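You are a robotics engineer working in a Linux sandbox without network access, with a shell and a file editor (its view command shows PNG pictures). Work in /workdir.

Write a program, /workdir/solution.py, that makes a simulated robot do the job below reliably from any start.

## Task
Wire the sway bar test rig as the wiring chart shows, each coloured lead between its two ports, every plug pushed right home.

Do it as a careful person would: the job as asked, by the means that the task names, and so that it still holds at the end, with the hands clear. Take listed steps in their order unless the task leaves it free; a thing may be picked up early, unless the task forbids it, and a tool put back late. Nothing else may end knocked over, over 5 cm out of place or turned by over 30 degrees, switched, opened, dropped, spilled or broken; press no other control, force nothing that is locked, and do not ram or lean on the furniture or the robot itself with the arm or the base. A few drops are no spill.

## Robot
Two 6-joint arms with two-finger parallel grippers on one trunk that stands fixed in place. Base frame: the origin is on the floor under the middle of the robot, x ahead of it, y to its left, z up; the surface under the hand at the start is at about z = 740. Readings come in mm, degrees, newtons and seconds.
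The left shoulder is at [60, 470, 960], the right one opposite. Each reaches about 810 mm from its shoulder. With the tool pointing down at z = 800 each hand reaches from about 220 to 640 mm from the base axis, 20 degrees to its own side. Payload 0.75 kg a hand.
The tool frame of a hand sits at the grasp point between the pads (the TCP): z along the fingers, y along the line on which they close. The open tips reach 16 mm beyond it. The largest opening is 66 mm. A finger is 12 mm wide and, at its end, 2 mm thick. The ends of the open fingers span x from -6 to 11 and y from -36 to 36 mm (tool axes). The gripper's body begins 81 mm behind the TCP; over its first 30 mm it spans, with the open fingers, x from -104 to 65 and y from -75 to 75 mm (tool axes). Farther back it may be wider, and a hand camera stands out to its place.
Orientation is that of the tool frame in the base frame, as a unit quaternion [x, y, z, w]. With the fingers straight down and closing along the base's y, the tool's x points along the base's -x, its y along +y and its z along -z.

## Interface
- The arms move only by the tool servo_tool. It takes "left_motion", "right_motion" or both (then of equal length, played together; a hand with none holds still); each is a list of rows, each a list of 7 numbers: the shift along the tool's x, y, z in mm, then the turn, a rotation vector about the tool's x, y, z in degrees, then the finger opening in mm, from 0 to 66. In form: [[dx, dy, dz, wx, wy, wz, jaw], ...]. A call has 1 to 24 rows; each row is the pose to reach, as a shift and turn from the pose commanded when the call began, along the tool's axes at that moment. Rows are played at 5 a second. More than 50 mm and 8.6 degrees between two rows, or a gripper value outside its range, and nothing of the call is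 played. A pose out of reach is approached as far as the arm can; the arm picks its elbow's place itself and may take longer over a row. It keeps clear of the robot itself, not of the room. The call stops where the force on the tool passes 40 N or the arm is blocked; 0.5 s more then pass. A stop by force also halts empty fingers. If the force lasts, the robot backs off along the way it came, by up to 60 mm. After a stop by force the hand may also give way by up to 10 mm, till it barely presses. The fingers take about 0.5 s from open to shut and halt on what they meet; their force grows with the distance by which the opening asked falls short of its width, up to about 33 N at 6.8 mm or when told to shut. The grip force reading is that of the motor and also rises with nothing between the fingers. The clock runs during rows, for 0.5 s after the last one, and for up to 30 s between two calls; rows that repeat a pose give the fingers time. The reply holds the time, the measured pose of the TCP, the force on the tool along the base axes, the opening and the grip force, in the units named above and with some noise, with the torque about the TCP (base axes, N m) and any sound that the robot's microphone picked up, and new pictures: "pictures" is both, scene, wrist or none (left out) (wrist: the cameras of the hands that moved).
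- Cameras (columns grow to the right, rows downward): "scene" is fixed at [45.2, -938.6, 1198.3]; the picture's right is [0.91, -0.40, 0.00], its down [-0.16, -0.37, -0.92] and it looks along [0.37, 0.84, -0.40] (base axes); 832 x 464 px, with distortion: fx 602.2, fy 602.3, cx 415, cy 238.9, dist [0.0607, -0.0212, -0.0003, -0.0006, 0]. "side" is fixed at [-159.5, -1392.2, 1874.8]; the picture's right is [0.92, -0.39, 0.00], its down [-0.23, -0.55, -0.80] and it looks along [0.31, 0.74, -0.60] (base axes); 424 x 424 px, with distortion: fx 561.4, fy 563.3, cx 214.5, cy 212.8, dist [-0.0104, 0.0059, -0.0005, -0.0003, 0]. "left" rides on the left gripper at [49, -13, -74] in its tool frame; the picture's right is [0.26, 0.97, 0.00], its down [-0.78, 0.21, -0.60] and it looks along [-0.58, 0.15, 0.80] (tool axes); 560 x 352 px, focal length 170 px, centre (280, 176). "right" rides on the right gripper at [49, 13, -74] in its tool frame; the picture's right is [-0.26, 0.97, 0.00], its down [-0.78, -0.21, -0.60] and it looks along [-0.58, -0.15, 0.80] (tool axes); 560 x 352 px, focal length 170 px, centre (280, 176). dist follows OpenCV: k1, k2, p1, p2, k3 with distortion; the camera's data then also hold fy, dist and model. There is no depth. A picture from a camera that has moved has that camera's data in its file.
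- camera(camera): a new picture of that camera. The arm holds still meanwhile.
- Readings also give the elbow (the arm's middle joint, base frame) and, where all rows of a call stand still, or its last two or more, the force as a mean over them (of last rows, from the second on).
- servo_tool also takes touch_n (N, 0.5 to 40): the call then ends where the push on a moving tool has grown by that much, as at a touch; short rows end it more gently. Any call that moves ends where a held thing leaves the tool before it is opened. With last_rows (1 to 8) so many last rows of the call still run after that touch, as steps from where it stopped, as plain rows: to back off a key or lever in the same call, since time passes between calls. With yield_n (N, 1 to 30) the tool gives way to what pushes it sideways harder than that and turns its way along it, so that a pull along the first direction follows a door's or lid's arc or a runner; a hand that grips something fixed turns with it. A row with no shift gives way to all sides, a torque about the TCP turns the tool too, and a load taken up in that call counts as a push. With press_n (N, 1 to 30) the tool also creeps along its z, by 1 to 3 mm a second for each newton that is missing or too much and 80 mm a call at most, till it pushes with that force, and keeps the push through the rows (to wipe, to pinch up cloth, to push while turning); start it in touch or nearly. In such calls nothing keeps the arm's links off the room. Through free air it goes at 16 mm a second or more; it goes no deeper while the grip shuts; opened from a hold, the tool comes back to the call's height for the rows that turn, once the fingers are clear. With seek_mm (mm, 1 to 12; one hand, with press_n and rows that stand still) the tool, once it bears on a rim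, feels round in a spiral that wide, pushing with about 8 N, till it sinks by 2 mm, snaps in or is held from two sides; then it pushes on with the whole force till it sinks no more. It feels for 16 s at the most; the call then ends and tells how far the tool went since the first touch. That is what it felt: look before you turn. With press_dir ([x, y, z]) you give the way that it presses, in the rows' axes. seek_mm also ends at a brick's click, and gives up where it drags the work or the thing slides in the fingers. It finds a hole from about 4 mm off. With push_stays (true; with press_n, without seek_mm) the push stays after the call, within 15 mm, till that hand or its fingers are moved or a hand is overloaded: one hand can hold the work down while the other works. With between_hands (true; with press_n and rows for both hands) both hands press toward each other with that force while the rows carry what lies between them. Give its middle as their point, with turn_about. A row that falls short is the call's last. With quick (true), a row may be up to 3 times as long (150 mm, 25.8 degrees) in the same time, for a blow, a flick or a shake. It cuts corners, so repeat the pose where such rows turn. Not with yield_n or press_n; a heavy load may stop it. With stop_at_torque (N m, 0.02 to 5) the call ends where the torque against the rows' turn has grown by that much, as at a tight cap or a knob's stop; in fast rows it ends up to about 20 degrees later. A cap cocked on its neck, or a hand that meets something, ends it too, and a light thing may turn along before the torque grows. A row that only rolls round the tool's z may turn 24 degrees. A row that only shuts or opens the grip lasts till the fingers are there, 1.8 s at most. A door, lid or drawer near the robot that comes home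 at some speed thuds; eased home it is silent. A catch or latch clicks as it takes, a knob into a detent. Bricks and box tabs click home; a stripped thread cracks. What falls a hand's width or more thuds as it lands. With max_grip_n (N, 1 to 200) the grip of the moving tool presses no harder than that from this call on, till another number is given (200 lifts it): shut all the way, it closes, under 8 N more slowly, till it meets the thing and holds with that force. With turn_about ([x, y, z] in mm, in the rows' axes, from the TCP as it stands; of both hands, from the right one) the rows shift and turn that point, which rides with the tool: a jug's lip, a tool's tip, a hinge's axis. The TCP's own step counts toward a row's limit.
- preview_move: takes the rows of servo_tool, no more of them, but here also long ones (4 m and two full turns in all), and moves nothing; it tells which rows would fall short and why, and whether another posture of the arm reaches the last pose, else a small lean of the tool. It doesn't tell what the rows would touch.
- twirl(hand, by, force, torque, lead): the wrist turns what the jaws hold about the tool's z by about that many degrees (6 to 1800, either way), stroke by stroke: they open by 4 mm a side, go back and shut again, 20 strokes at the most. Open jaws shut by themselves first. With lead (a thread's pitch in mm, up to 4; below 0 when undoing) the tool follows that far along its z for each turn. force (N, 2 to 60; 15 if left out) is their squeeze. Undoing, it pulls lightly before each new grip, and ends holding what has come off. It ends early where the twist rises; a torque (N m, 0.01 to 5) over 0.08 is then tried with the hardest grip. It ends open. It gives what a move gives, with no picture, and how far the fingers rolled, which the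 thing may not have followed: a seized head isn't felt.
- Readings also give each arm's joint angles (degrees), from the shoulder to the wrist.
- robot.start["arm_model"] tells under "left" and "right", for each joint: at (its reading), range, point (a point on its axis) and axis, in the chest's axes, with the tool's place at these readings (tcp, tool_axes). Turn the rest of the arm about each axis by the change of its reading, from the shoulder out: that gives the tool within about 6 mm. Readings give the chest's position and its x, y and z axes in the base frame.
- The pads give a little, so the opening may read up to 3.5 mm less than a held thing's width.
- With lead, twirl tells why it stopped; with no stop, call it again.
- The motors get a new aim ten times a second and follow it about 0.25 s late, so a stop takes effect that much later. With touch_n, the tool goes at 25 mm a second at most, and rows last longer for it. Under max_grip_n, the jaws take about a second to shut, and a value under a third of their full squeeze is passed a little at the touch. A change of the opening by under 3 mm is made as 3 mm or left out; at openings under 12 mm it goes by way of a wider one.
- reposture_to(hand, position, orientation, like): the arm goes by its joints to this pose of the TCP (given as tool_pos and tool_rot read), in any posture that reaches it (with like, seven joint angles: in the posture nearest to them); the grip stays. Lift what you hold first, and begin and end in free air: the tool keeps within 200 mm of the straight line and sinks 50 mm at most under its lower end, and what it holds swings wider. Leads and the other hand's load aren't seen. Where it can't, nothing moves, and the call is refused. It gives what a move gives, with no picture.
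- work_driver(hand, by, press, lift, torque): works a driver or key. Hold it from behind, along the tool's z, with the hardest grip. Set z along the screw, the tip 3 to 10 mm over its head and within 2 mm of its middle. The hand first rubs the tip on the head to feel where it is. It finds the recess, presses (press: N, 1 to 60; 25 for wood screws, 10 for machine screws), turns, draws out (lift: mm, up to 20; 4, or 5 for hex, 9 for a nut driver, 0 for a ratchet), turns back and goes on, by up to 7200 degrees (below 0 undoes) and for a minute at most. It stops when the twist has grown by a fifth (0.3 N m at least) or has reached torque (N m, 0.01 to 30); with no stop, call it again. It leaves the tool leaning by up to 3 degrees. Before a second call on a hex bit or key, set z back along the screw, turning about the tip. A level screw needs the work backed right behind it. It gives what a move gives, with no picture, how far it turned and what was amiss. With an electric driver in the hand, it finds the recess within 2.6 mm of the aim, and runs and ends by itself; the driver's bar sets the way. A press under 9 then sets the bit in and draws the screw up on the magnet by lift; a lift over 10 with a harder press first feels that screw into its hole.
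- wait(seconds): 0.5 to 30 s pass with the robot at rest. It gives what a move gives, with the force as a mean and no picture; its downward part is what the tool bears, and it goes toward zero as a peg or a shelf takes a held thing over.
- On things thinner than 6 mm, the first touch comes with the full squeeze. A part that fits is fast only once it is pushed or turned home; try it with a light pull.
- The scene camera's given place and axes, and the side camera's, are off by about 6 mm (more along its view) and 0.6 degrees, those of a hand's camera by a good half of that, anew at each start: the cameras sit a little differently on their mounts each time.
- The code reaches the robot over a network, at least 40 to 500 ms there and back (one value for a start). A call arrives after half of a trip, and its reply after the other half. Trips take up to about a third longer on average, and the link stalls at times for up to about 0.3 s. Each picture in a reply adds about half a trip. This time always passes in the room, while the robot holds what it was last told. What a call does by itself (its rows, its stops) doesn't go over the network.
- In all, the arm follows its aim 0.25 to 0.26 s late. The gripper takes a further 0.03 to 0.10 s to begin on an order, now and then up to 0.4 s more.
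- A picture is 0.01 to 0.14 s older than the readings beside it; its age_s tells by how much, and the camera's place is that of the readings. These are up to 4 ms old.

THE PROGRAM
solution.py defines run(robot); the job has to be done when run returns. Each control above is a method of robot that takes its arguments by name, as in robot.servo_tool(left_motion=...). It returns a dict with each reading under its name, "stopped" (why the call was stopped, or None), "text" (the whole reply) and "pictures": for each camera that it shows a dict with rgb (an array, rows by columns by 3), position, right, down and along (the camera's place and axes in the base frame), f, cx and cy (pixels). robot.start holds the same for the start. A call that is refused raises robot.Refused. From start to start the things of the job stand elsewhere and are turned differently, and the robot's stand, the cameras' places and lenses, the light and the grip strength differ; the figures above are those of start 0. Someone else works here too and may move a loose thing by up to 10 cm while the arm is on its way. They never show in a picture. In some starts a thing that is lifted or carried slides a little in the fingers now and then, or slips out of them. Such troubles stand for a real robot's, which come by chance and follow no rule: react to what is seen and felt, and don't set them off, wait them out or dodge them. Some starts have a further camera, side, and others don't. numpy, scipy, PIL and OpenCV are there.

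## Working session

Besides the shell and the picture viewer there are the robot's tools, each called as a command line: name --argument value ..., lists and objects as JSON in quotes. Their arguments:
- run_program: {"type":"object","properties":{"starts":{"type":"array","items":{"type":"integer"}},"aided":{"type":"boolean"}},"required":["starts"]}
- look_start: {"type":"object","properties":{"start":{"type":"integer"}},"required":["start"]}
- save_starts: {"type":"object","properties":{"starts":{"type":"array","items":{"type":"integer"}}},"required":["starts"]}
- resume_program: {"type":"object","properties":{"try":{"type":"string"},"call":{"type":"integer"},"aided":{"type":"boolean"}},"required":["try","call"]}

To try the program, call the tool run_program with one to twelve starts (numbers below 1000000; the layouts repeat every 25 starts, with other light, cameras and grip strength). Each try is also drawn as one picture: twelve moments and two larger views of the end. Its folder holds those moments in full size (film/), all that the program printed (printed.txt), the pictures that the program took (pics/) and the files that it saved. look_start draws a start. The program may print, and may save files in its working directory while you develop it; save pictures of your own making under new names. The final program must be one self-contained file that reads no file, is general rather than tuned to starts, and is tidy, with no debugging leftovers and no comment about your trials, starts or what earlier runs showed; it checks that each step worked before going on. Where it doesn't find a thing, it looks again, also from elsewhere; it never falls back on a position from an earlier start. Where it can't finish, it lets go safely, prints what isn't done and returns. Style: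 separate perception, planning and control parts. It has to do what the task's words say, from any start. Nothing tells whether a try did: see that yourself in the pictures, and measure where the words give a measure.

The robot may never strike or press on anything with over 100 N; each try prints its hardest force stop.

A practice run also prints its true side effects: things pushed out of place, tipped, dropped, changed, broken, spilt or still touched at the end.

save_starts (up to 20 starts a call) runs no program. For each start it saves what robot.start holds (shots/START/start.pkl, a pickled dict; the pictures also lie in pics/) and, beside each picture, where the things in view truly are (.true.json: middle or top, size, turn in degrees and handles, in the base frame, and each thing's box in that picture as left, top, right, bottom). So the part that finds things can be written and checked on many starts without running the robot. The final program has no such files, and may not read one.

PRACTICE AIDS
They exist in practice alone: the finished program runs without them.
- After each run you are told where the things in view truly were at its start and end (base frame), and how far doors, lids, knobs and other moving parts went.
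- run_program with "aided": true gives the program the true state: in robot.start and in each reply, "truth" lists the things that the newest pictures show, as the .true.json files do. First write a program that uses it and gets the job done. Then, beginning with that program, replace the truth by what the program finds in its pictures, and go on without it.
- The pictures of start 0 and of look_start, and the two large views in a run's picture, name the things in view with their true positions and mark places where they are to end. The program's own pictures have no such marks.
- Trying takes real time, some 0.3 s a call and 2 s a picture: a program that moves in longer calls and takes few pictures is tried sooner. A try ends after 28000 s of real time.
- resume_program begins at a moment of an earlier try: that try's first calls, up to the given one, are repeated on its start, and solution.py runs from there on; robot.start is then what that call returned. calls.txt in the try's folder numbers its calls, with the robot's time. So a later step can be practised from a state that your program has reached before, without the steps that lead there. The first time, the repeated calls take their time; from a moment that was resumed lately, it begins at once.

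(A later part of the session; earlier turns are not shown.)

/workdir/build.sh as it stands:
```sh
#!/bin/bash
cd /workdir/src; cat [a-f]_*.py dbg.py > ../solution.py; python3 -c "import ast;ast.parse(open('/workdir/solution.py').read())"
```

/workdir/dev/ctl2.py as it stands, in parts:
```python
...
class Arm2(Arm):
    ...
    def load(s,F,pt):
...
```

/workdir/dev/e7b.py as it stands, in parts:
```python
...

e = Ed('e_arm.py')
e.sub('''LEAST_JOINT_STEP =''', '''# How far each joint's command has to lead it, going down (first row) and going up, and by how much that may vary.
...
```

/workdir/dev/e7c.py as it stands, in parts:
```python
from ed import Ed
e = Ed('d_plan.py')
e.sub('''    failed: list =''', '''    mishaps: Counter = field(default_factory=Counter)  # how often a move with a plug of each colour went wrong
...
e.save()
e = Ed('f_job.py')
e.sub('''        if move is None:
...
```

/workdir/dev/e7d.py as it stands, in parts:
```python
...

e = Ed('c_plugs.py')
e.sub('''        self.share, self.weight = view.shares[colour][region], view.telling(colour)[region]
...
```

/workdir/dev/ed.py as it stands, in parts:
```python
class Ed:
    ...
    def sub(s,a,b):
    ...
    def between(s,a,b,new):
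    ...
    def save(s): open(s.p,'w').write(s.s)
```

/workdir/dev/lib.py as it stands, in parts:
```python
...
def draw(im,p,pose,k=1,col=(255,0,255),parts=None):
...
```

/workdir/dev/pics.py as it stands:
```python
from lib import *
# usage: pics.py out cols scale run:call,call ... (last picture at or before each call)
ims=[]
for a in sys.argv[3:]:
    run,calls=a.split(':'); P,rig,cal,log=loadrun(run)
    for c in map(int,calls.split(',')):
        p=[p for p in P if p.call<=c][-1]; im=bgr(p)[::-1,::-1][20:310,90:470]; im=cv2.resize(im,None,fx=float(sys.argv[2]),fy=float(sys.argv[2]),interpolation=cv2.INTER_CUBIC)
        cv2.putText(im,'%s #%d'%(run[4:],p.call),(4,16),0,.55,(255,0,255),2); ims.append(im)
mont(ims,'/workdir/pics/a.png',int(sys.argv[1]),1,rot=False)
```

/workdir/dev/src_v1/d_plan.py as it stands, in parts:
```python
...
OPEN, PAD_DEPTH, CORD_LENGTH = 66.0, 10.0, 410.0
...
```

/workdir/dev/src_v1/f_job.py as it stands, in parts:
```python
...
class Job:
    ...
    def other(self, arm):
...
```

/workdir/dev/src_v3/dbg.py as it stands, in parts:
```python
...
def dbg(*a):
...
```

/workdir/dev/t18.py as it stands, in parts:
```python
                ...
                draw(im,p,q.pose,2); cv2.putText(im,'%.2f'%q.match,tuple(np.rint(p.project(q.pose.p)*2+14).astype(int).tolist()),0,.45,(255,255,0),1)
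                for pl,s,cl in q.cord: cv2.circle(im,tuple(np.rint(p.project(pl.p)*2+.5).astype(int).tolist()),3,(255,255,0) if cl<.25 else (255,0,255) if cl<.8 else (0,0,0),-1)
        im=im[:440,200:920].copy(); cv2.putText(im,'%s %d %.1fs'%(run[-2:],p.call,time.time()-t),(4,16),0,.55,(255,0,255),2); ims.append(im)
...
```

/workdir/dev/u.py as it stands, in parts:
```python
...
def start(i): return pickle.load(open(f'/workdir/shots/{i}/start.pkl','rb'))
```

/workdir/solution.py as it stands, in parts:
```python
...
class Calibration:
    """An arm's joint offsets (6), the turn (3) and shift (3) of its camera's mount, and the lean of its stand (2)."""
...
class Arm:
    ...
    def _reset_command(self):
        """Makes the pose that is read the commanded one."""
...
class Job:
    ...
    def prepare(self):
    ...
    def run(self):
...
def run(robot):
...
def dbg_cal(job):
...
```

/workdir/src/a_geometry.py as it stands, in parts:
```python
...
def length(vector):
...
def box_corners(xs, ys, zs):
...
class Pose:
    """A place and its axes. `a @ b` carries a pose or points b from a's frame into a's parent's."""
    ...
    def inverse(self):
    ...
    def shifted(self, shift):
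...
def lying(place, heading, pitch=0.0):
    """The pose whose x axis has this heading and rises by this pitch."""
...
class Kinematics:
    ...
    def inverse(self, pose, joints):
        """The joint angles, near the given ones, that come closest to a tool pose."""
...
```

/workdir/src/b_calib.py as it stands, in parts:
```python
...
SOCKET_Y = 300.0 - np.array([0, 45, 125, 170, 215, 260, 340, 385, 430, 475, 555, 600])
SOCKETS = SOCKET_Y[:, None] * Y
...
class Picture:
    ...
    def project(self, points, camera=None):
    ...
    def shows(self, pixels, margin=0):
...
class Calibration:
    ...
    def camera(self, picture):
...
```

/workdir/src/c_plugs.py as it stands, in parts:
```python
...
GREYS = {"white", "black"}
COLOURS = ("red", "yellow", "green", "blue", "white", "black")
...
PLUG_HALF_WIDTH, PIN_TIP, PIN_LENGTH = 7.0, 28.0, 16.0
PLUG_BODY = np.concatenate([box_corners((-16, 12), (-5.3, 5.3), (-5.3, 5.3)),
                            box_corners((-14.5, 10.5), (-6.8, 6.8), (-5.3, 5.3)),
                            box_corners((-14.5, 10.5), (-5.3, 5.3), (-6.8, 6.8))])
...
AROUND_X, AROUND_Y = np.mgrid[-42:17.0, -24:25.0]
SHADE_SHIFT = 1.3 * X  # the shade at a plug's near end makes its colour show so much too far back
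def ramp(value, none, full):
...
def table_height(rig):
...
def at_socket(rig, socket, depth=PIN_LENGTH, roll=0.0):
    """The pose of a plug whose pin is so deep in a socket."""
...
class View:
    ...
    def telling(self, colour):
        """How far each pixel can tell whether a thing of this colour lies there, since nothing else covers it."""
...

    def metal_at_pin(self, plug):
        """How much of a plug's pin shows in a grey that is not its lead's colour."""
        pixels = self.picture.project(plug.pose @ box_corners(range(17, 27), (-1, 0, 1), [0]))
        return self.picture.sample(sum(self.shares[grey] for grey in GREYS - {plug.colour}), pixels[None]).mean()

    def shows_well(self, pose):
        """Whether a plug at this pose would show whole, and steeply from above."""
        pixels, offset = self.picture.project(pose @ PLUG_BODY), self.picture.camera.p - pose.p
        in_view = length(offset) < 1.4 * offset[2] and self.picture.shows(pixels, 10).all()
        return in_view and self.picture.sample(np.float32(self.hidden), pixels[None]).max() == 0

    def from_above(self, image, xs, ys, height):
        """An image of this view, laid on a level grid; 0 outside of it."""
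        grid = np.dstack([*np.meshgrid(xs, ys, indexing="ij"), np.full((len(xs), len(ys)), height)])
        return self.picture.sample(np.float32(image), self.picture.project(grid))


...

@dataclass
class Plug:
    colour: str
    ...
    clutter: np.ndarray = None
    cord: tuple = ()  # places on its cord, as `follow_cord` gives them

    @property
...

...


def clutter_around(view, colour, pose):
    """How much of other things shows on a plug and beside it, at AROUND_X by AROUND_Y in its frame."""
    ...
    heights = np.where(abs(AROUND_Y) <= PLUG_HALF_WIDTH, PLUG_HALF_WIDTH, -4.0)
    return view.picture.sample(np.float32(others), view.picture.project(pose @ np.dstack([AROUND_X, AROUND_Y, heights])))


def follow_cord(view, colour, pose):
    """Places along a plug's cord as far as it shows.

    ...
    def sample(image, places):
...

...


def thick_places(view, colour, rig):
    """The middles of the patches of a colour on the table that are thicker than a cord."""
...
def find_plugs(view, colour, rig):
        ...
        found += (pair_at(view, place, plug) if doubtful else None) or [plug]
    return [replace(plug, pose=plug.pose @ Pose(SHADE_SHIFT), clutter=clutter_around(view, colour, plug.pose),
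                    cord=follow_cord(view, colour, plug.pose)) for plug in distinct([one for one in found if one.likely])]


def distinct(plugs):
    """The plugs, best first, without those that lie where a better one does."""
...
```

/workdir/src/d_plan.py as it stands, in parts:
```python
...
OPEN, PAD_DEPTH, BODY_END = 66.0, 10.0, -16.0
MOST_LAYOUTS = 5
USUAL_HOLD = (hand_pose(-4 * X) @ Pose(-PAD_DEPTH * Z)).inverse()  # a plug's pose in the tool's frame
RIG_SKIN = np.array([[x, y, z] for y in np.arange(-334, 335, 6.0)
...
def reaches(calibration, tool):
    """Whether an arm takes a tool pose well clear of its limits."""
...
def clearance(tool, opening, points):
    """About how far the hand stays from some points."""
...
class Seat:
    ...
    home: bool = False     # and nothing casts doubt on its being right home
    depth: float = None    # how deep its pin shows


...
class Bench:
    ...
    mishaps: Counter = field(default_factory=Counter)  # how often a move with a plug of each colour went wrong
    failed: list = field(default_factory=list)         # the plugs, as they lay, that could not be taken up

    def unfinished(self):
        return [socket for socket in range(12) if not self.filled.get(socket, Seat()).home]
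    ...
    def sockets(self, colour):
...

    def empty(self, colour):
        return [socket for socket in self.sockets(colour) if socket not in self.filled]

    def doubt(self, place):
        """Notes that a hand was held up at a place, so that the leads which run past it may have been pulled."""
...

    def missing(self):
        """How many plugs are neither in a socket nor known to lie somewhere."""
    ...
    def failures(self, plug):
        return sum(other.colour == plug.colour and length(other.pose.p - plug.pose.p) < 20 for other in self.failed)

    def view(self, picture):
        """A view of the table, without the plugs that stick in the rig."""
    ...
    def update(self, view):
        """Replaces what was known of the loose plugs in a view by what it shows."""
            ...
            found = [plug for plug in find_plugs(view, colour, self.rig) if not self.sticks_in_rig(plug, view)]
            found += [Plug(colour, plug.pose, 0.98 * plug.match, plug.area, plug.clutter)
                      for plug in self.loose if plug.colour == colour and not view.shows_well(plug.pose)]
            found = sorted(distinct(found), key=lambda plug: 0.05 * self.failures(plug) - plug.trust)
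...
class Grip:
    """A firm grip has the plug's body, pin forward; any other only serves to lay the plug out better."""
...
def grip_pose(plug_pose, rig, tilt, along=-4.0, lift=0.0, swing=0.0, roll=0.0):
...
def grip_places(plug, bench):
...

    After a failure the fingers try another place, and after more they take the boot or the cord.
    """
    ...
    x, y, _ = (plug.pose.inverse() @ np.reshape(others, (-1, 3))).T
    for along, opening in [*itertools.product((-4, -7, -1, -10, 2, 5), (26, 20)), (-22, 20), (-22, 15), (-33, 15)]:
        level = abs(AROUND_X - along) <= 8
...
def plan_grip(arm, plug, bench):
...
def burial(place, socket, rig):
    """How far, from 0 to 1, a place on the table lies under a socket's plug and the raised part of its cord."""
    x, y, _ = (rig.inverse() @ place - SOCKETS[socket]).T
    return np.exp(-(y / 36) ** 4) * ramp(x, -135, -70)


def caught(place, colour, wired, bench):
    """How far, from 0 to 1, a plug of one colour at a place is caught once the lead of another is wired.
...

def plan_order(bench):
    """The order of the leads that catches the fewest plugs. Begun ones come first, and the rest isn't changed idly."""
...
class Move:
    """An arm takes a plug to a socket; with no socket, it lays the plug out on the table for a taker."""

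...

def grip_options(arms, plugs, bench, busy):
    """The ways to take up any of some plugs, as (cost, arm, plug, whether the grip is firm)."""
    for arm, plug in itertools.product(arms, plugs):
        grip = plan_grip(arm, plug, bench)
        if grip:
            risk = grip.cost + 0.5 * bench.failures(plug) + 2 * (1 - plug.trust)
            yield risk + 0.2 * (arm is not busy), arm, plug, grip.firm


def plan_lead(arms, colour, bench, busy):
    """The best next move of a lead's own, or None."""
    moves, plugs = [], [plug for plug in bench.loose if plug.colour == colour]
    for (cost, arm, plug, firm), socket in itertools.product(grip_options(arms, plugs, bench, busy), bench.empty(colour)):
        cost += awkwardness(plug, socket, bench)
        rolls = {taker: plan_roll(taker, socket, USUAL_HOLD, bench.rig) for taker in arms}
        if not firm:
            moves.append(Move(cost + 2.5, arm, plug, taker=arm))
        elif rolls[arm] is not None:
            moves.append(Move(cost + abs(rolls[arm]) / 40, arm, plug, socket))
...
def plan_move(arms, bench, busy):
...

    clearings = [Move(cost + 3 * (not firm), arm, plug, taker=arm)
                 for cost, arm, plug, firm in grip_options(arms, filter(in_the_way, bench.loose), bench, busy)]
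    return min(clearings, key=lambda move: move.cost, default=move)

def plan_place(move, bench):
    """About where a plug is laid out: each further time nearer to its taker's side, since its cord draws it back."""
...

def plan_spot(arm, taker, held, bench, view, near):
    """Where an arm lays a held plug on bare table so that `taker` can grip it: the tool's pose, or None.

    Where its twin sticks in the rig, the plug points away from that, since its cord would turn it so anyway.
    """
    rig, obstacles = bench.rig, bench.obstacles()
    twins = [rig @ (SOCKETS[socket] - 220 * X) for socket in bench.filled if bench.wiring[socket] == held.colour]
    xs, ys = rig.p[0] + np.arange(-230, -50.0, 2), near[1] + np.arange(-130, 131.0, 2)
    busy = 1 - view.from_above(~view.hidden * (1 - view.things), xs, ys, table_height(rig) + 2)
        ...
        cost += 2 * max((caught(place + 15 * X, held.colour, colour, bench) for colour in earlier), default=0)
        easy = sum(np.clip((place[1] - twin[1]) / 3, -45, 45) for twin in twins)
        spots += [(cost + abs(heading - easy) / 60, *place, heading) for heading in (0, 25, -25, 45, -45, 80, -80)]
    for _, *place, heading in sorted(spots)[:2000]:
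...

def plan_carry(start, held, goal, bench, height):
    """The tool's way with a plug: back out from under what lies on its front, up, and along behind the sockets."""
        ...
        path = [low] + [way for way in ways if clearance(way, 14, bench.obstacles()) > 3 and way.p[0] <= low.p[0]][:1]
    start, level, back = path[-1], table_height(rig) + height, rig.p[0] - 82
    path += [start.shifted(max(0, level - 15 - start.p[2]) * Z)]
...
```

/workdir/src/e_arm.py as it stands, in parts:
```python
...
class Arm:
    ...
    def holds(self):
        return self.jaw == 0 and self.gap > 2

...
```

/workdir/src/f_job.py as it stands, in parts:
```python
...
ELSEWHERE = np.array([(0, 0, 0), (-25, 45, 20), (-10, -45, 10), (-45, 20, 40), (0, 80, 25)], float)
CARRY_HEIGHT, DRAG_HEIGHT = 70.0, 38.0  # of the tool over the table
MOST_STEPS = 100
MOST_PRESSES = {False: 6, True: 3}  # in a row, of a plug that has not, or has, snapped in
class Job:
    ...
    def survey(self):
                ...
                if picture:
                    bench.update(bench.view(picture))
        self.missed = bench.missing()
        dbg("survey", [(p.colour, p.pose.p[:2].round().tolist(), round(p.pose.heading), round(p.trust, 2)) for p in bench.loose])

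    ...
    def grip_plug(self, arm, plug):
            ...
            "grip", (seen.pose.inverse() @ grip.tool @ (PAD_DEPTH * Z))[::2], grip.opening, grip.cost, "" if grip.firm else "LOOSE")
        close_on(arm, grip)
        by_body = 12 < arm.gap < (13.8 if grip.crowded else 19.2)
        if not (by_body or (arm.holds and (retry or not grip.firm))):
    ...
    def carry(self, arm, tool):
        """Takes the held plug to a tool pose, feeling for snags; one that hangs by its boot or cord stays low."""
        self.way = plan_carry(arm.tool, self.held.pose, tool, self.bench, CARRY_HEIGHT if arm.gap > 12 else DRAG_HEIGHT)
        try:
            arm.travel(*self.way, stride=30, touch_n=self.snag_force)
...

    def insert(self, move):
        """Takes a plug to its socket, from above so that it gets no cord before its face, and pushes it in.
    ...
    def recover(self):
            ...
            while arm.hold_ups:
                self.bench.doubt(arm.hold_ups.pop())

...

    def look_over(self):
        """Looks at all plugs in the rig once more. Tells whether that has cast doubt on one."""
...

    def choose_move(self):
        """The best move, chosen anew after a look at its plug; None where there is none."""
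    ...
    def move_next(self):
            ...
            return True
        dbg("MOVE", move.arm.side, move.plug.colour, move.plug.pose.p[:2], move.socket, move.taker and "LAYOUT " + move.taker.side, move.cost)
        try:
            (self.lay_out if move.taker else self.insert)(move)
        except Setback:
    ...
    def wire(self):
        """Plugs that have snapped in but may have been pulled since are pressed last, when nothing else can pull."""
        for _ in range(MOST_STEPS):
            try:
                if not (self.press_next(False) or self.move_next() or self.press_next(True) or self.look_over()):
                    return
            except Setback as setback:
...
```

View /workdir/pics/a.png

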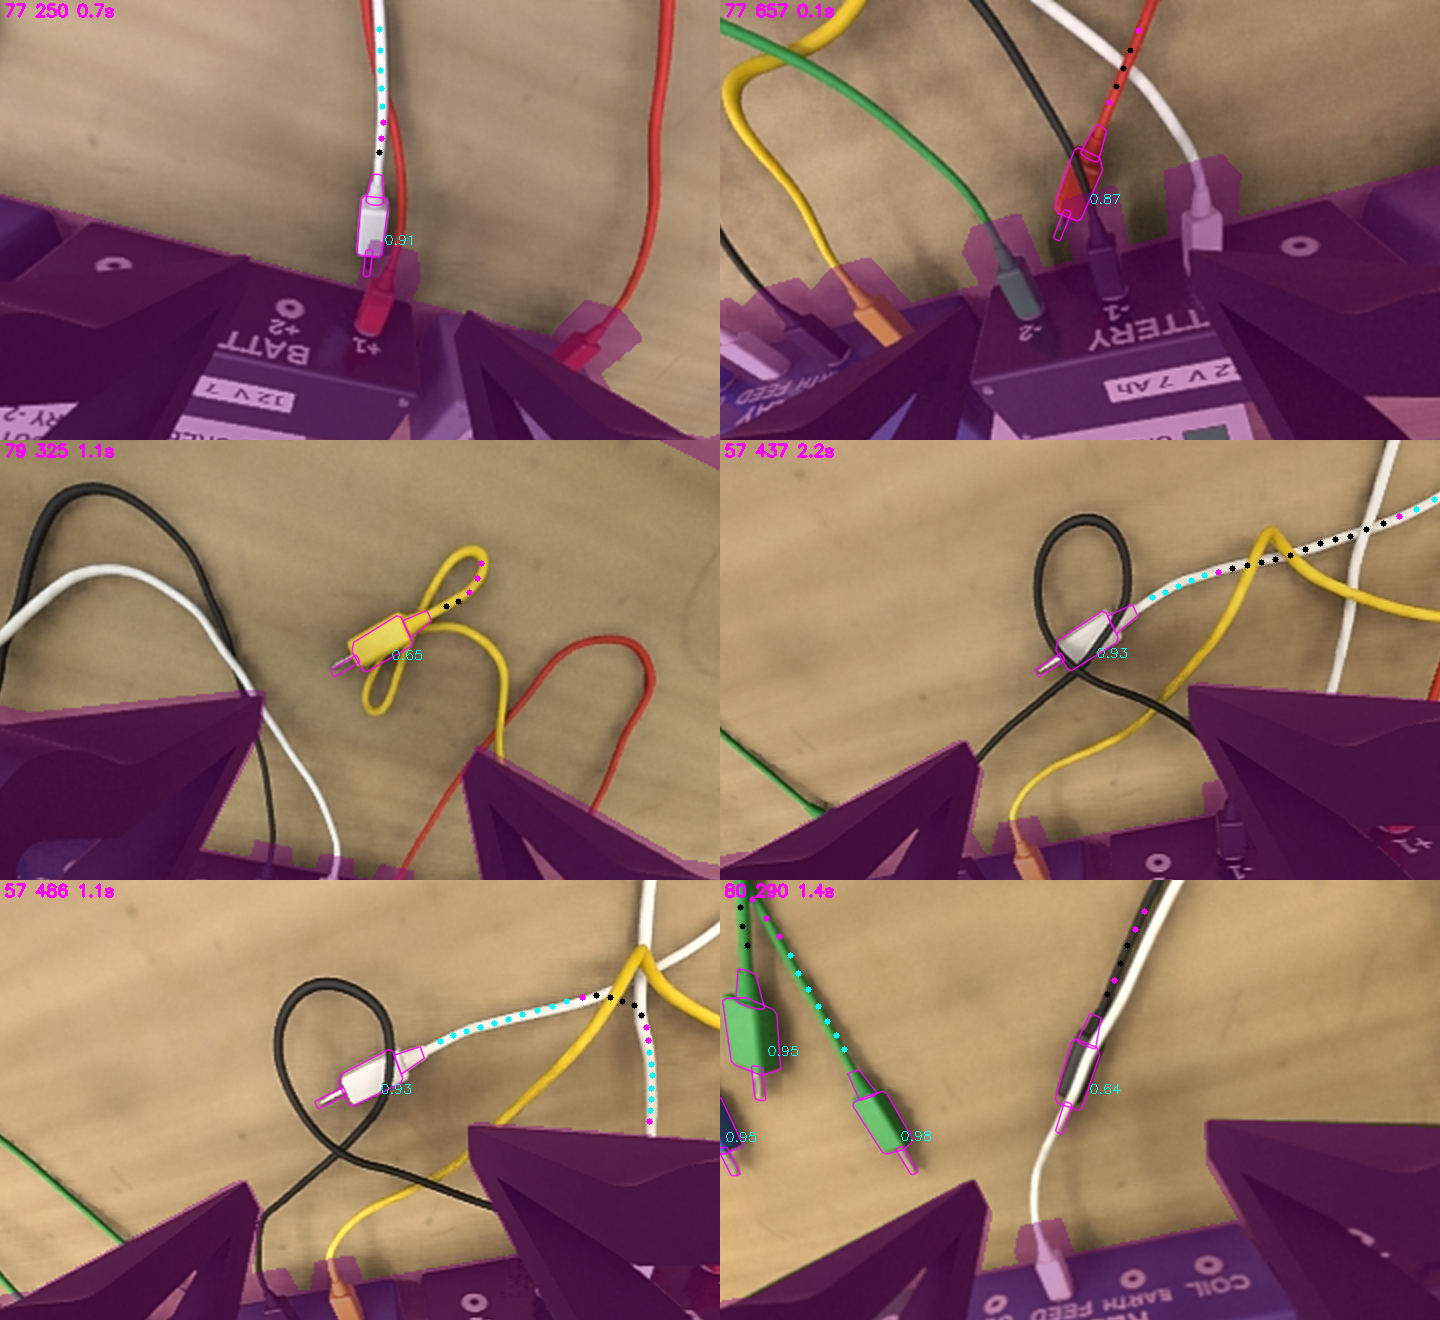

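```bash
cd /workdir/dev; cat > e7e.py <<'EOF'
from ed import Ed
e = Ed('c_plugs.py')
e.sub('''    cord: tuple = ()  # places on its cord, as `follow_cord` gives them
''', '')
e.sub('''    return [replace(plug, pose=plug.pose @ Pose(SHADE_SHIFT), clutter=clutter_around(view, colour, plug.pose),
                    cord=follow_cord(view, colour, plug.pose)) for plug in distinct([one for one in found if one.likely])]
''', '''    return distinct([replace(plug, pose=plug.pose @ Pose(SHADE_SHIFT), clutter=clutter_around(view, colour, plug.pose))
                     for plug in found if plug.likely])
''')
e.between('def follow_cord(', 'def thick_places(', '''def follow_cord(view, plug):
    """Places along a plug's cord as far as it shows.

    Each has a pose with x toward the plug, the way from the plug's middle, and how much hides or crowds the cord there.
    """
    step, bends, own = 6.0, np.radians([0, 10, -10, 22, -22]), view.shares[plug.colour]
    gain = own + 0.4 * (1 - view.telling(plug.colour)) - 0.45
    ways, angles, scores = plug.pose @ [[[-30, 0, -3]]], np.radians([plug.pose.heading + 180]), np.zeros(1)
    for _ in range(24):
        angles = angles[:, None] + bends
        ends = ways[:, -1:] + step * np.dstack([np.cos(angles), np.sin(angles), 0 * angles])
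        scores = scores[:, None] + view.at(gain, ends) - 3 * bends ** 2
        best = np.unravel_index(np.argsort(-scores, axis=None)[:150], scores.shape)
        ways, angles, scores = np.concatenate([ways[best[0]], ends[best][:, None]], 1), angles[best], scores[best]
    way, places, xs = ways[0], [], range(-9, 10, 3)
    for i in range(1, np.cumsum(view.at(gain, way)).argmax()):
        place = lying(way[i], np.degrees(np.arctan2(*(way[i - 1] - way[i + 1])[1::-1])))
        beside = view.at(view.things + view.hidden, place @ box_corners(xs, (-14, -11, -8, 8, 11, 14), [0])).mean()
        along = view.at(view.things - own, place @ box_corners(xs, range(-6, 7, 2), [0])).mean()
        places.append((place, 30 + step * i, 1 - view.at(own, way[i - 1:i + 2]).min() + 4 * (beside + along)))
    return places


''')
e.sub('''    def metal_at_pin(self, plug):
        """How much of a plug's pin shows in a grey that is not its lead's colour."""
        pixels = self.picture.project(plug.pose @ box_corners(range(17, 27), (-1, 0, 1), [0]))
        return self.picture.sample(sum(self.shares[grey] for grey in GREYS - {plug.colour}), pixels[None]).mean()
''', '''    def at(self, image, places):
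        """What an image of this view has at a list or a grid of places; 0 outside of it."""
        pixels = self.picture.project(places)
        return self.picture.sample(np.float32(image), pixels if pixels.ndim == 3 else pixels[None])

    def metal_at_pin(self, plug):
        """How much of a plug's pin shows in a grey that is not its lead's colour."""
        greys = sum(self.shares[grey] for grey in GREYS - {plug.colour})
        return self.at(greys, plug.pose @ box_corners(range(17, 27), (-1, 0, 1), [0])).mean()
''')
e.sub('''        pixels, offset = self.picture.project(pose @ PLUG_BODY), self.picture.camera.p - pose.p
        in_view = length(offset) < 1.4 * offset[2] and self.picture.shows(pixels, 10).all()
        return in_view and self.picture.sample(np.float32(self.hidden), pixels[None]).max() == 0
''', '''        body, offset = pose @ PLUG_BODY, self.picture.camera.p - pose.p
        in_view = length(offset) < 1.4 * offset[2] and self.picture.shows(self.picture.project(body), 10).all()
        return in_view and self.at(self.hidden, body).max() == 0
''')
e.sub('''        """An image of this view, laid on a level grid; 0 outside of it."""
        grid = np.dstack([*np.meshgrid(xs, ys, indexing="ij"), np.full((len(xs), len(ys)), height)])
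        return self.picture.sample(np.float32(image), self.picture.project(grid))
''', '''        """An image of this view, laid on a level grid."""
        return self.at(image, np.dstack([*np.meshgrid(xs, ys, indexing="ij"), np.full((len(xs), len(ys)), height)]))
''')
e.sub('''    return view.picture.sample(np.float32(others), view.picture.project(pose @ np.dstack([AROUND_X, AROUND_Y, heights])))
''', '''    return view.at(others, pose @ np.dstack([AROUND_X, AROUND_Y, heights]))
''')
e.save()

e = Ed('d_plan.py')
e.sub('MOST_LAYOUTS = 5\n', '''CORD_LENGTH = 340.0
MOST_LAYOUTS, MOST_DRAWS = 5, 6  # for each lead
''')
e.sub('''    depth: float = None    # how deep its pin shows
''', '''    seen: bool = False     # it was looked at since its cord may last have been pulled
    depth: float = None    # how deep its pin shows
''')
e.sub('''    failed: list = field(default_factory=list)         # the plugs, as they lay, that could not be taken up
''', '''    failed: list = field(default_factory=list)         # the plugs, as they lay, that could not be taken up
    drawn: list = field(default_factory=list)          # the plugs, as they lay, that were to be drawn out by their cord
''')
e.between('    def doubt(', '    def missing(', '''    def anchors(self, colour):
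        """Where a lead's cord hangs on a plug in the rig."""
        return [at_socket(self.rig, socket) @ (-PIN_TIP * X) for socket in self.sockets(colour) if socket in self.filled]

    def doubt(self, place, hard):
        """Notes that the leads which run past a place may have been pulled. After a hard pull, a look won't do."""
        y = (self.rig.inverse() @ place)[1]
        for socket, seat in self.filled.items():
            upper, lower = SOCKET_Y[self.sockets(self.wiring[socket])]
            if lower - 50 < y < upper + 50:
                seat.seen, seat.home = False, seat.home and not hard

''')
e.sub('''        return sum(other.colour == plug.colour and length(other.pose.p - plug.pose.p) < 20 for other in self.failed)
''', '''        return count_alike(plug, self.failed)

    def may_draw(self, plug):
        return count_alike(plug, self.drawn) < 2 and count_alike(plug, self.drawn, np.inf) < MOST_DRAWS
''')
e.sub('''@dataclass
class Seat:''', '''def count_alike(plug, plugs, reach=20.0):
    return sum(other.colour == plug.colour and length(other.pose.p - plug.pose.p) < reach for other in plugs)


@dataclass
class Seat:''')
e.sub('''            found += [Plug(colour, plug.pose, 0.98 * plug.match, plug.area, plug.clutter)
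''', '''            found += [replace(plug, match=0.98 * plug.match)
''')
e.sub('''After a failure the fingers try another place, and after more they take the boot or the cord.''', '''After a failure the fingers try another place, and after more they take the boot.''')
e.sub(', (-22, 20), (-22, 15), (-33, 15)]', ', (-22, 20), (-22, 15)]')
e.between('def caught(', 'def plan_order(', '''def in_loop(place, colour, bench):
    """How far, from 0 to 1, a place lies within the loop that a wired lead forms with the rig."""
    (x, y, _), (upper, lower) = bench.rig.inverse() @ place, SOCKET_Y[bench.sockets(colour)]
    return ramp(x, -175, -140) * ramp(min(upper - y, y - lower), -35, -10)


def caught(place, colour, wired, bench):
    """How far, from 0 to 1, a plug of one colour at a place is caught once the lead of another is wired.

    It is caught under that lead's plugs, and in its loop if it must go to a socket outside, which would hook its cord.
    """
    first, last = bench.sockets(wired)
    leaves = any(not first < socket < last for socket in bench.sockets(colour))
    return max(leaves * in_loop(place, wired, bench), burial(place, first, bench.rig), burial(place, last, bench.rig))


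''')
e.sub('''    x, y, _ = (rig.inverse() @ place - SOCKETS[socket]).T
''', '''    x, y, _ = rig.inverse() @ place - SOCKETS[socket]
''')
e.sub('''    def empty(self, colour):''', '''    def wired(self):
        return [colour for colour in COLOURS if not self.empty(colour)]

    def empty(self, colour):''')
e.sub('''    """An arm takes a plug to a socket; with no socket, it lays the plug out on the table for a taker."""''',
'''    """An arm takes a plug to a socket, or lays it out on the table for a taker; with neither, it draws it out."""''')
e.between('def grip_options(', 'def plan_lead(', '''def grip_options(arms, plugs, bench, busy):
    """The ways to take up any of some plugs, as (cost, arm, plug, grip).

    A plug that is hard to grip, or caught by a wired lead, is rather drawn out by its cord; then the grip is None.
    """
    for plug in plugs:
        grips = {arm: grip for arm in arms if (grip := plan_grip(arm, plug, bench))}
        risk = 0.5 * bench.failures(plug) + 2 * (1 - plug.trust)
        trapped = any(caught(plug.pose.p, plug.colour, colour, bench) > 0.6 for colour in bench.wired())
        if bench.may_draw(plug) and (trapped or all(grip.cost > 1.8 for grip in grips.values())):
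            yield risk + 1.5, max(arms, key=lambda arm: arm.sign * plug.pose.p[1]), plug, None
        else:
            yield from ((risk + grip.cost + 0.2 * (arm is not busy), arm, plug, grip) for arm, grip in grips.items())


''')
e.sub('''    for (cost, arm, plug, firm), socket in itertools.product(''', '''    for (cost, arm, plug, grip), socket in itertools.product(''')
e.sub('''        if not firm:
            moves.append(Move(cost + 2.5, arm, plug, taker=arm))
''', '''        if not (grip and grip.firm):
            moves.append(Move(cost + 2.5, arm, plug, taker=grip and arm))
''')
e.sub('''    clearings = [Move(cost + 3 * (not firm), arm, plug, taker=arm)
                 for cost, arm, plug, firm in grip_options(''', '''    clearings = [Move(cost + 3 * (not (grip and grip.firm)), arm, plug, taker=grip and arm)
                 for cost, arm, plug, grip in grip_options(''')
e.between('def plan_place(', 'def plan_spot(', '''def plan_draw(arms, plug, cord, bench):
    """How a plug is drawn out to a clear place on its cord: the arm, its grip there and the tool's shift; or None."""
    rig, obstacles, options = bench.rig, bench.obstacles(), []
    for (place, way, clutter), swerve, share in itertools.product(cord, (0, 30, -30, 60, -60), (1, 0.7, 0.4)):
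        shift = -share * (way + 25) * lying(place.p, place.heading + swerve).R[:, 0]
        slack = [CORD_LENGTH - way - length(place.p + shift - anchor) for anchor in bench.anchors(plug.colour)]
        loops = sum(max(in_loop(place.p + part * shift, colour, bench) for part in (0, 0.5, 1)) for colour in bench.wired())
        cost = 3 * clutter + way / 150 + abs(swerve) / 60 + 2 * (1 - share) + 1.5 * loops
        cost += count_alike(plug, bench.drawn) * ramp(way, 90, 60)
        if clutter < 0.7 and min(slack, default=1) > 0:
            options.append((cost, place, shift))
    for _, place, shift in sorted(options, key=lambda option: option[0])[:60]:
        for tilt, swing, arm in itertools.product((10, 0, 20), (0, 180), arms):
            tool = grip_pose(place, rig, tilt, 0, -1.5, swing)
            if all(reaches(arm.calibration, pose) and clearance(pose, 20, obstacles) > 4
                   for pose in (tool, tool.shifted(shift + DRAW_LIFT * Z))):
                return arm, Grip(tool, 20), shift
    return None


def plan_place(move, bench):
    """About where a plug is laid out: each further time nearer to its taker's side, since its cord draws it back."""
    y = move.plug.pose.p[1] if move.taker is move.arm else 60 * move.taker.sign
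    further = 20 * (bench.layouts[move.plug.colour] % 4)
    return np.array([bench.rig.p[0] - 150, y + np.clip(200 * move.taker.sign - y, -further, further)])


''')
e.sub('CORD_LENGTH = 340.0\n', 'CORD_LENGTH, CARRY_HEIGHT, DRAW_LIFT = 340.0, 70.0, 20.0\n')
e.sub('''    Where its twin sticks in the rig, the plug points away from that, since its cord would turn it so anyway.
    """
    rig, obstacles = bench.rig, bench.obstacles()
    twins = [rig @ (SOCKETS[socket] - 220 * X) for socket in bench.filled if bench.wiring[socket] == held.colour]
''', '''    Where its twin sticks in the rig, the plug points away from that, since its cord would turn it so anyway,
    and lies so far off that the cord has no slack to curl in.
    """
    rig, obstacles, anchors = bench.rig, bench.obstacles(), bench.anchors(held.colour)
''')
e.sub('''        easy = sum(np.clip((place[1] - twin[1]) / 3, -45, 45) for twin in twins)
''', '''        for slack in (CORD_LENGTH - length(place - anchor) for anchor in anchors):
            cost += ramp(slack, 80, 170) + 10 * ramp(slack, 35, 0)
        easy = sum(np.clip((place[1] - anchor[1]) / 3, -45, 45) for anchor in anchors)
''')
e.sub('def plan_carry(start, held, goal, bench, height):', 'def plan_carry(start, held, goal, bench):')
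e.sub('table_height(rig) + height, rig.p[0] - 82', 'table_height(rig) + CARRY_HEIGHT, rig.p[0] - 82')
e.save()

e = Ed('e_arm.py')
e.sub('self.gap > 2', 'self.gap > 0.8')
e.save()

e = Ed('f_job.py')
e.sub('CARRY_HEIGHT, DRAG_HEIGHT = 70.0, 38.0  # of the tool over the table\n', '')
e.sub('''feeling for snags; one that hangs by its boot or cord stays low."""
        self.way = plan_carry(arm.tool, self.held.pose, tool, self.bench, CARRY_HEIGHT if arm.gap > 12 else DRAG_HEIGHT)
''', '''feeling for snags."""
        self.way = plan_carry(arm.tool, self.held.pose, tool, self.bench)
''')
e.sub('''        bench.update(bench.view(picture))
        before, seat.depth =''', '''        bench.update(bench.view(picture))
        seat.seen = True
        before, seat.depth =''')
e.sub('''        close_on(arm, grip)
        by_body =''', '''        if grip.cost > 1:
            bench.doubt(seen.pose.p, hard=False)
        close_on(arm, grip)
        by_body =''')
e.sub('''    def insert(self, move):''', '''    def draw(self, move):
        """Draws a plug out from under what lies on it, by a clear part of its cord."""
        bench, plug = self.bench, move.plug
        picture = next(filter(None, (self.look_at(move.arm, plug.pose @ (-back * X), 130) for back in (75, 40, 0))), None)
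        arms = sorted(self.arms, key=lambda arm: arm is not move.arm)
        plan = picture and plan_draw(arms, plug, follow_cord(bench.view(picture), plug), bench)
        bench.drawn += [plug] * (1 if plan else 2)
        if not plan:
            dbg("  no clear cord")
            return
        arm, grip, shift = plan
        dbg("  cord", grip.tool.p, shift)
        self.use(arm)
        arm.jaw = grip.opening
        arm.travel(arm.raised(), grip.tool.shifted(70 * Z))
        bench.doubt(plug.pose.p, hard=False)
        close_on(arm, grip)
        if not (arm.holds and arm.gap < 4):
            raise Setback(f"the {plug.colour} cord was not gripped alone")
        lifted = grip.tool.shifted(DRAW_LIFT * Z)
        arm.travel(lifted, lifted.shifted(shift), stride=20, touch_n=self.snag_force)
        bench.loose = [other for other in bench.loose if other is not plug]
        let_go(arm)
        self.look_again(arm, plug.pose.p + shift)

    def insert(self, move):''')
e.sub('self.bench.doubt(arm.hold_ups.pop())', 'self.bench.doubt(arm.hold_ups.pop(), hard=True)')
e.between('    def look_over(', '    def choose_move(', '''    def look_over(self, sockets):
        """Looks at some plugs in the rig once more. Tells whether that has cast doubt on one."""
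        before = self.bench.unfinished()
        for socket in sorted(sockets)[::self.busy.sign]:
            self.check_seat(socket)
        return self.bench.unfinished() != before

''')
e.sub('''                if not (self.press_next(False) or self.move_next() or self.press_next(True) or self.look_over()):
''', '''                self.look_over(socket for socket, seat in filled.items() if not seat.seen)
                if not (self.press_next(False) or self.move_next() or self.press_next(True) or self.look_over(filled)):
''')
e.sub('''        for _ in range(MOST_STEPS):
''', '''        filled = self.bench.filled
        for _ in range(MOST_STEPS):
''')
e.sub('(self.lay_out if move.taker else self.insert)(move)', '(self.lay_out if move.taker else self.draw if move.socket is None else self.insert)(move)')
e.sub('move.taker and "LAYOUT " + move.taker.side, move.cost)', '"LAYOUT " + move.taker.side if move.taker else "DRAW" if move.socket is None else None, move.cost)')
e.save()
EOF
python3 e7e.py; cd ..; ./build.sh; sed -i 's/for pl,s,cl in q.cord/for pl,s,cl in follow_cord(v,q)/' dev/t18.py;  python3 dev/t18.py 022_start77:250,657 022_start79:326 021_start57:437,486 022_start80:290; time python3 -u dev/t4.py 022_start77 022_start79;  grep -n "^24[5-9]\|^25[0-1]\|^65[3-8]" runs/022_start77/calls.txt | cut -c1-150
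```

```text
022_start77 12
l yellow[439,221]>None 0.1 | spot [371. 261.] 0 | l yellow[465,172]>None 0.1 | spot [311. 302.] 0 | l red[445,117]>0 0.8 | l red[449,64]>2 0.1 | l white[417,8]>3 0.9 | r white[430,-25]>8 0.5 | r black[432,-166]>7 0.7 | r black[465,-122]>4 0.5 | l yellow[371,261]>1 2.3 | l yellow[311,302]>None 2.5 | spot [351. -70.] -45 | r yellow[351,-70]>6 0.2 | r green[517,-323]>10 0.6 | r green[506,-268]>5 0.2 | r blue[476,-412]>9 1.1 | r blue[475,-468]>11 0.3 2
022_start79 12
l yellow[415,177]>None 0.1 | spot [359. 297.] 0 | l red[426,109]>0 0.9 | l red[410,66]>2 0.1 | l white[423,-8]>3 1.1 | r white[405,-58]>8 0.5 | r black[452,-188]>7 0.7 | r black[476,-138]>4 0.4 | l yellow[359,297]>1 2.3 | l yellow[411,233]>None 2.7 | spot [ 349. -100.] -45 | r yellow[349,-100]>6 0.2 | r green[429,-333]>10 0.7 | r green[435,-277]>5 0.2 | r blue[446,-394]>9 1.0 | r blue[442,-450]>11 0.3 2
245:245 528.1 s servo_tool
246:246 529.9 s servo_tool
247:247 530.6 s servo_tool
248:248 535.1 s servo_tool
249:249 538.4 s servo_tool
250:250 539.2 s servo_tool
251:251 541.7 s servo_tool
653:653 1227.8 s servo_tool
654:654 1229.5 s servo_tool
655:655 1230.3 s servo_tool
656:656 1234.3 s servo_tool
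657:657 1235.1 s servo_tool
658:658 1237.0 s servo_tool
real	0m35.003s
user	0m36.715s
sys	0m0.914s
```

```bash
cd /workdir; cat > dev/mkresume.py <<'EOF'
# mkresume.py STEPS RUN:CALL[:sockets not filled] ... : builds a solution.py that skips prepare() when resumed at these moments
import pickle,sys,glob,subprocess
import numpy as np
subprocess.run('/workdir/build.sh')
tol=lambda x:{k:tol(a) for k,a in x.items()} if isinstance(x,dict) else np.asarray(x).tolist()
T=[]
for a in sys.argv[2:]:
    run,call,*less=a.split(':'); call=int(call); d='/workdir/runs/'+run; log=pickle.load(open(d+'/log.pkl','rb')); st=log[0][2]; p,h,v=pickle.load(open(d+'/cal.pkl','rb'))[:3]
    filled=sorted({int(l.split()[2]) for l in open(d+'/dbg.txt') if l.split()[1:2]==['seated'] and int(l.split()[0])<=call}-set(map(int,less)))
    print(run,call,filled)
    T.append(dict(q=tol(log[call][2]['left_joint angles'])+tol(log[call][2]['right_joint angles']),model=tol(st['arm_model']),cp=tol(st['chest position']),ca=tol(st['chest axes']),p=tol(p),h=float(h),v=tol(v),filled=filled))
open('/workdir/solution.py','a').write(f'''
_T={T!r}
MOST_STEPS={sys.argv[1]}
_init=Job.__init__
def _i(self,robot):
    q=np.r_[robot.start["left_joint angles"],robot.start["right_joint angles"]]; t=self._t=min(_T,key=lambda t:length(q-t["q"]))
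    robot.start=dict(robot.start,arm_model=t["model"]); robot.start.setdefault("chest position",t["cp"]); robot.start.setdefault("chest axes",t["ca"]); _init(self,robot)
def _prep(self):
    b=self.bench; t=self._t; b.rig=lying(t["p"],t["h"])
    b.wiring=['red','yellow','red','white','black','green','yellow','black','white','blue','green','blue']
    b.filled={{s:Seat(True,True,True) for s in t["filled"]}}
    for a in self.arms:
        a.calibration=Calibration(a.kinematics,np.array(t["v"][a.side])); a._reset_command(); a.command=a.joints
    self.busy=min(self.arms,key=lambda a:a.tool.p[2]); dbg_cal(self)
Job.__init__=_i; Job.prepare=_prep
''')
EOF
python3 dev/mkresume.py 4 022_start77:250 022_start77:657:2 021_start57:437 021_start61:362 021_start56:487 022_start79:325
```

```text
022_start77 250 [0, 2, 8]
022_start77 657 [0, 1, 3, 4, 5, 6, 7, 8, 9, 10, 11]
021_start57 437 [0, 1, 2, 3, 4, 6, 7, 10, 11]
021_start61 362 [1, 2, 4, 5, 7, 8, 9, 10, 11]
021_start56 487 [0, 1, 2, 4, 5, 7, 8, 9, 10, 11]
022_start79 325 [0, 1, 2, 3, 4, 7, 8]
```

resume_program --try "022_start77" --call 250

```text
start 77: the program ran to its end; ended at 893 s after 181 calls; force stops 0; side effects: none; picture: runs/023_start77/film.png
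truly, at the start (base frame, mm): red test lead middle [320.0, 57.0, 744.0]; red plug middle [443.0, 119.0, 747.0], turned -74.0 degrees; red plug middle [447.0, 66.0, 747.0], turned -73.0 degrees; yellow test lead middle [333.0, 138.0, 743.0]; yellow plug middle [434.0, 223.0, 747.0], turned -61.0 degrees; yellow plug middle [462.0, 175.0, 747.0], turned -61.0 degrees; black test lead middle [345.0, -65.0, 744.0]; black plug middle [464.0, -121.0, 747.0], turned -127.0 degrees; black plug middle [432.0, -166.0, 747.0], turned -128.0 degrees; white test lead middle [295.0, -9.0, 744.0]; white plug middle [417.0, 11.0, 747.0], turned -94.0 degrees; white plug middle [431.0, -21.0, 747.0], turned -88.0 degrees; blue test lead middle [347.0, -435.0, 743.0]; blue plug middle [477.0, -409.0, 747.0], turned -91.0 degrees; blue plug middle [476.0, -465.0, 747.0], turned -91.0 degrees; green test lead middle [385.0, -318.0, 743.0]
truly, at the end (base frame, mm): red test lead middle [401.0, 134.0, 757.0]; red plug middle [528.0, 200.0, 776.0], turned -90.0 degrees; red plug middle [528.0, 75.0, 776.0], turned -89.0 degrees; yellow test lead middle [226.0, 191.0, 742.0]; yellow plug middle [350.0, 251.0, 747.0], turned -69.0 degrees; yellow plug middle [353.0, 197.0, 747.0], turned -77.0 degrees; black test lead middle [382.0, -61.0, 751.0]; black plug middle [516.0, -134.0, 747.0], turned -133.0 degrees; black plug middle [332.0, -168.0, 748.0], turned -144.0 degrees; white test lead middle [418.0, -98.0, 758.0]; white plug middle [528.0, 30.0, 776.0], turned -89.0 degrees; white plug middle [528.0, -230.0, 776.0], turned -90.0 degrees; blue test lead middle [347.0, -438.0, 743.0]; blue plug middle [477.0, -409.0, 747.0], turned -91.0 degrees; blue plug middle [476.0, -465.0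, 747.0], turned -91.0 degrees; green test lead middle [357.0, -343.0, 743.0]
Not done: the yellow plug is missing from port 2 from the left.
Not done: the black plug is missing from port 5 from the left.
Not done: the green plug is missing from port 6 from the left.
Not done: the yellow plug is missing from port 7 from the left.
Not done: the black plug is missing from port 8 from the left.
Not done: the blue plug is missing from port 10 from the left.
Not done: the green plug is missing from port 11 from the left.
Not done: the blue plug is missing from port 12 from the left.
calls 182 clock 892.8 real 413 setbacks 1
```

resume_program --try "022_start77" --call 657

```text
start 77: the program ran to its end; ended at 1469 s after 133 calls; force stops 0; side effects: none; picture: runs/024_start77/film.png
truly, at the start (base frame, mm): red test lead middle [320.0, 57.0, 744.0]; red plug middle [443.0, 119.0, 747.0], turned -74.0 degrees; red plug middle [447.0, 66.0, 747.0], turned -73.0 degrees; yellow test lead middle [333.0, 138.0, 743.0]; yellow plug middle [434.0, 223.0, 747.0], turned -61.0 degrees; yellow plug middle [462.0, 175.0, 747.0], turned -61.0 degrees; black test lead middle [345.0, -65.0, 744.0]; black plug middle [464.0, -121.0, 747.0], turned -127.0 degrees; black plug middle [432.0, -166.0, 747.0], turned -128.0 degrees; white test lead middle [295.0, -9.0, 744.0]; white plug middle [417.0, 11.0, 747.0], turned -94.0 degrees; white plug middle [431.0, -21.0, 747.0], turned -88.0 degrees; blue test lead middle [347.0, -435.0, 743.0]; blue plug middle [477.0, -409.0, 747.0], turned -91.0 degrees; blue plug middle [476.0, -465.0, 747.0], turned -91.0 degrees; green test lead middle [385.0, -318.0, 743.0]
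truly, at the end (base frame, mm): red test lead middle [395.0, 233.0, 750.0]; red plug middle [528.0, 200.0, 776.0], turned -90.0 degrees; red plug middle [448.0, 115.0, 748.0], turned -156.0 degrees; yellow test lead middle [434.0, -4.0, 764.0]; yellow plug middle [528.0, -140.0, 776.0], turned -90.0 degrees; yellow plug middle [528.0, 155.0, 776.0], turned -89.0 degrees; black test lead middle [406.0, -102.0, 755.0]; black plug middle [528.0, -15.0, 776.0], turned -90.0 degrees; black plug middle [528.0, -185.0, 776.0], turned -90.0 degrees; white test lead middle [420.0, -92.0, 756.0]; white plug middle [528.0, 30.0, 776.0], turned -91.0 degrees; white plug middle [528.0, -230.0, 776.0], turned -90.0 degrees; blue test lead middle [402.0, -335.0, 757.0]; blue plug middle [528.0, -275.0, 776.0], turned -90.0 degrees; blue plug middle [528.0, -400.0, 776.0], turned -90.0 degrees; green test lead middle [413.0, -211.0, 758.0]
Not done: the red plug is missing from port 3 from the left.
Not done: the green plug is missing from port 6 from the left.
calls 134 clock 1469.1 real 179 setbacks 3
```

```bash
cd /workdir; for r in 023_start77 024_start77; do python3 dev/show.py $r | cut -c1-400; done; ls runs/024_start77/pics | grep png | tail -32 | tr '\n' ' '
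```

```text
== 023_start77 Not done: the yellow plug is missing from port 2 from the left. Not done: the black plug is missing from port 5 from the left. Not done: the green plug is missing from port 6 from the left. Not done: the yellow plug is missing from port 7 from the left. Not done: the black plug is missing from port 
23 survey [(blue [476 -412] -1 0.99) (blue [475 -468] -2 0.98) (green [514 -323] 12 0.94) (green [425 -264] 15 0.93) (black [465 -124] -37 0.88) (yellow [357 196] 14 0.84) (white [500 63] 4 0.84) (black [433 -168] -38 0.82) (yellow [355 250] 21 0.8)]
26 MOVE left white [498.3 60.5] None DRAW 4.20
28 cord [390.9 14.1 755.3] [-70.1 -126.9 -0.] | down 1.44 | gap 2.30 | seated 8 white 13.75 0.91 278.70 | seated 2 red 13.48 0.88 177.16 | seated 0 red 15.22 0.93 250.90
69 survey [(green [426 -264] 15 0.99) (blue [476 -412] -2 0.97) (blue [475 -469] -3 0.95) (green [514 -324] 10 0.92) (white [372 0] 67 0.88) (yellow [357 196] 13 0.84) (black [432 -165] -5 0.81) (yellow [355 249] 21 0.8) (black [432 -139] 7 0.8)]
72 MOVE left white [371.5 -0.4] 3 None 0.31 | plug [370.8 -0.2 746.6] 67.00 moved [-0.1 0.7] 0.96 grip [-4. 0.3] 26 0.00 | down -0.13 | gap 12.90 | lined [-7.7 0.3 -2.2] | lined [-5.5 0.1 -0.7] | creep 1 [-0.7 -2. -0.] 5:0. | push 8 [0.3 1.7 -5.3] | touch 0 3 | lined [-6.5 0.7 0.7] | lined [-5.8 0.1 -0.1] | creep 3 [1.1 0. -0.9] 5:5.4 8:10.1 10:11.6 12:12.4 14:13.6 14:15.6 16:18.4 | push 18 [19. 0
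123 MOVE right black [432.1 -165.1] 7 None 0.82 | plug [420.3 -164.5 746.6] 178.25 moved [-11.8 -0.] 0.84 grip [-10. -0.] 26 1.53 LOOSE | down -0.08 | gap 12.90
132 SETBACK the plug is not held so that it can go in | spot [440.6 -46.3 751.6] -25.00 | seated 8 white 14.25 0.92 270.83 | seated 3 white 14.59 0.88 173.60
159 MOVE right black [463.8 -92.5] None LAYOUT right 3.71 | plug [463.8 -92.6 746.6] -143.66 moved [-0. 0.2] 0.86 grip [-4. 1.4] 26 0.50 LOOSE | down 1.14 | gap 18.20 | spot [320.6 -162.5 747.6] -25.00
== 024_start77 Not done: the red plug is missing from port 3 from the left. Not done: the green plug is missing from port 6 from the left. calls 134 clock 1469.1 real 179 setbacks 3 
23 survey [(red [499 -26] -43 0.8)]
26 MOVE right red [499. -26.8] None DRAW 4.31
28 cord [376.4 61.7 755.3] [0.8 175. -0.] | down 1.67 | gap 2.30 | seated 1 yellow 14.90 0.93 261.59 | seated 3 white 11.83 0.78 88.42 | seated 4 black 14.69 0.83 157.91 | seated 5 green 24.25 -0.43 28.89
50 RING SHOWS 5 | seated 6 yellow 14.70 0.93 270.43 | seated 7 black 16.19 0.84 243.97 | seated 8 white 14.48 0.91 274.70 | seated 10 green 16.13 0.94 241.64
58 PRESS 5 Seat(snapped=False, home=False, seen=True, depth=None) | down -0.26 | gap 0.00
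64 SETBACK there is no plug in the socket
88 survey [(red [451 113] -67 0.93) (green [503 -52] 36 0.89)]
91 MOVE right green [504.1 -50.] None DRAW 4.05
93 cord [470.4 -66.9 755.3] [-54.6 -27.2 -0.] | down 1.39 | gap 0.80
99 SETBACK the green cord was not gripped alone | seated 10 green 16.37 0.94 236.53 | seated 8 white 15.38 0.91 259.48 | seated 7 black 16.84 0.83 222.87 | seated 6 yellow 14.35 0.92 269.02 | seated 4 black 15.20 0.73 50.63 | seated 3 white 14.73 0.88 188.51 | seated 1 yellow 14.85 0.93 252.33
120 MOVE right green [502.3 -48.5] None DRAW 4.04
122 cord [399.1 -130.6 755.3] [-80.5 -134.8 -0.] | down 1.71 | gap 0.00
128 SETBACK the green cord was not gripped alone
741_right.png 743_right.png 756_left.png 758_left.png 760_left.png 762_left.png 766_right.png 768_right.png 770_right.png 772_right.png 774_right.png 785_right.png 787_right.png 789_right.png 791_right.png 793_right.png 795_right.png 798_left.png 800_left.png 802_left.png 804_left.png 808_right.png 810_right.png 821_right.png 823_right.png 825_right.png 827_right.png 829_right.png 831_right.png 834_left.png 837_right.png 839_right.png 
```

```bash
cd /workdir; python3 dev/pics.py 3 1.3 024_start77:26,28,42,50,91,93,122 023_start77:28,42,123,126,159
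```

```text
(no output)
```

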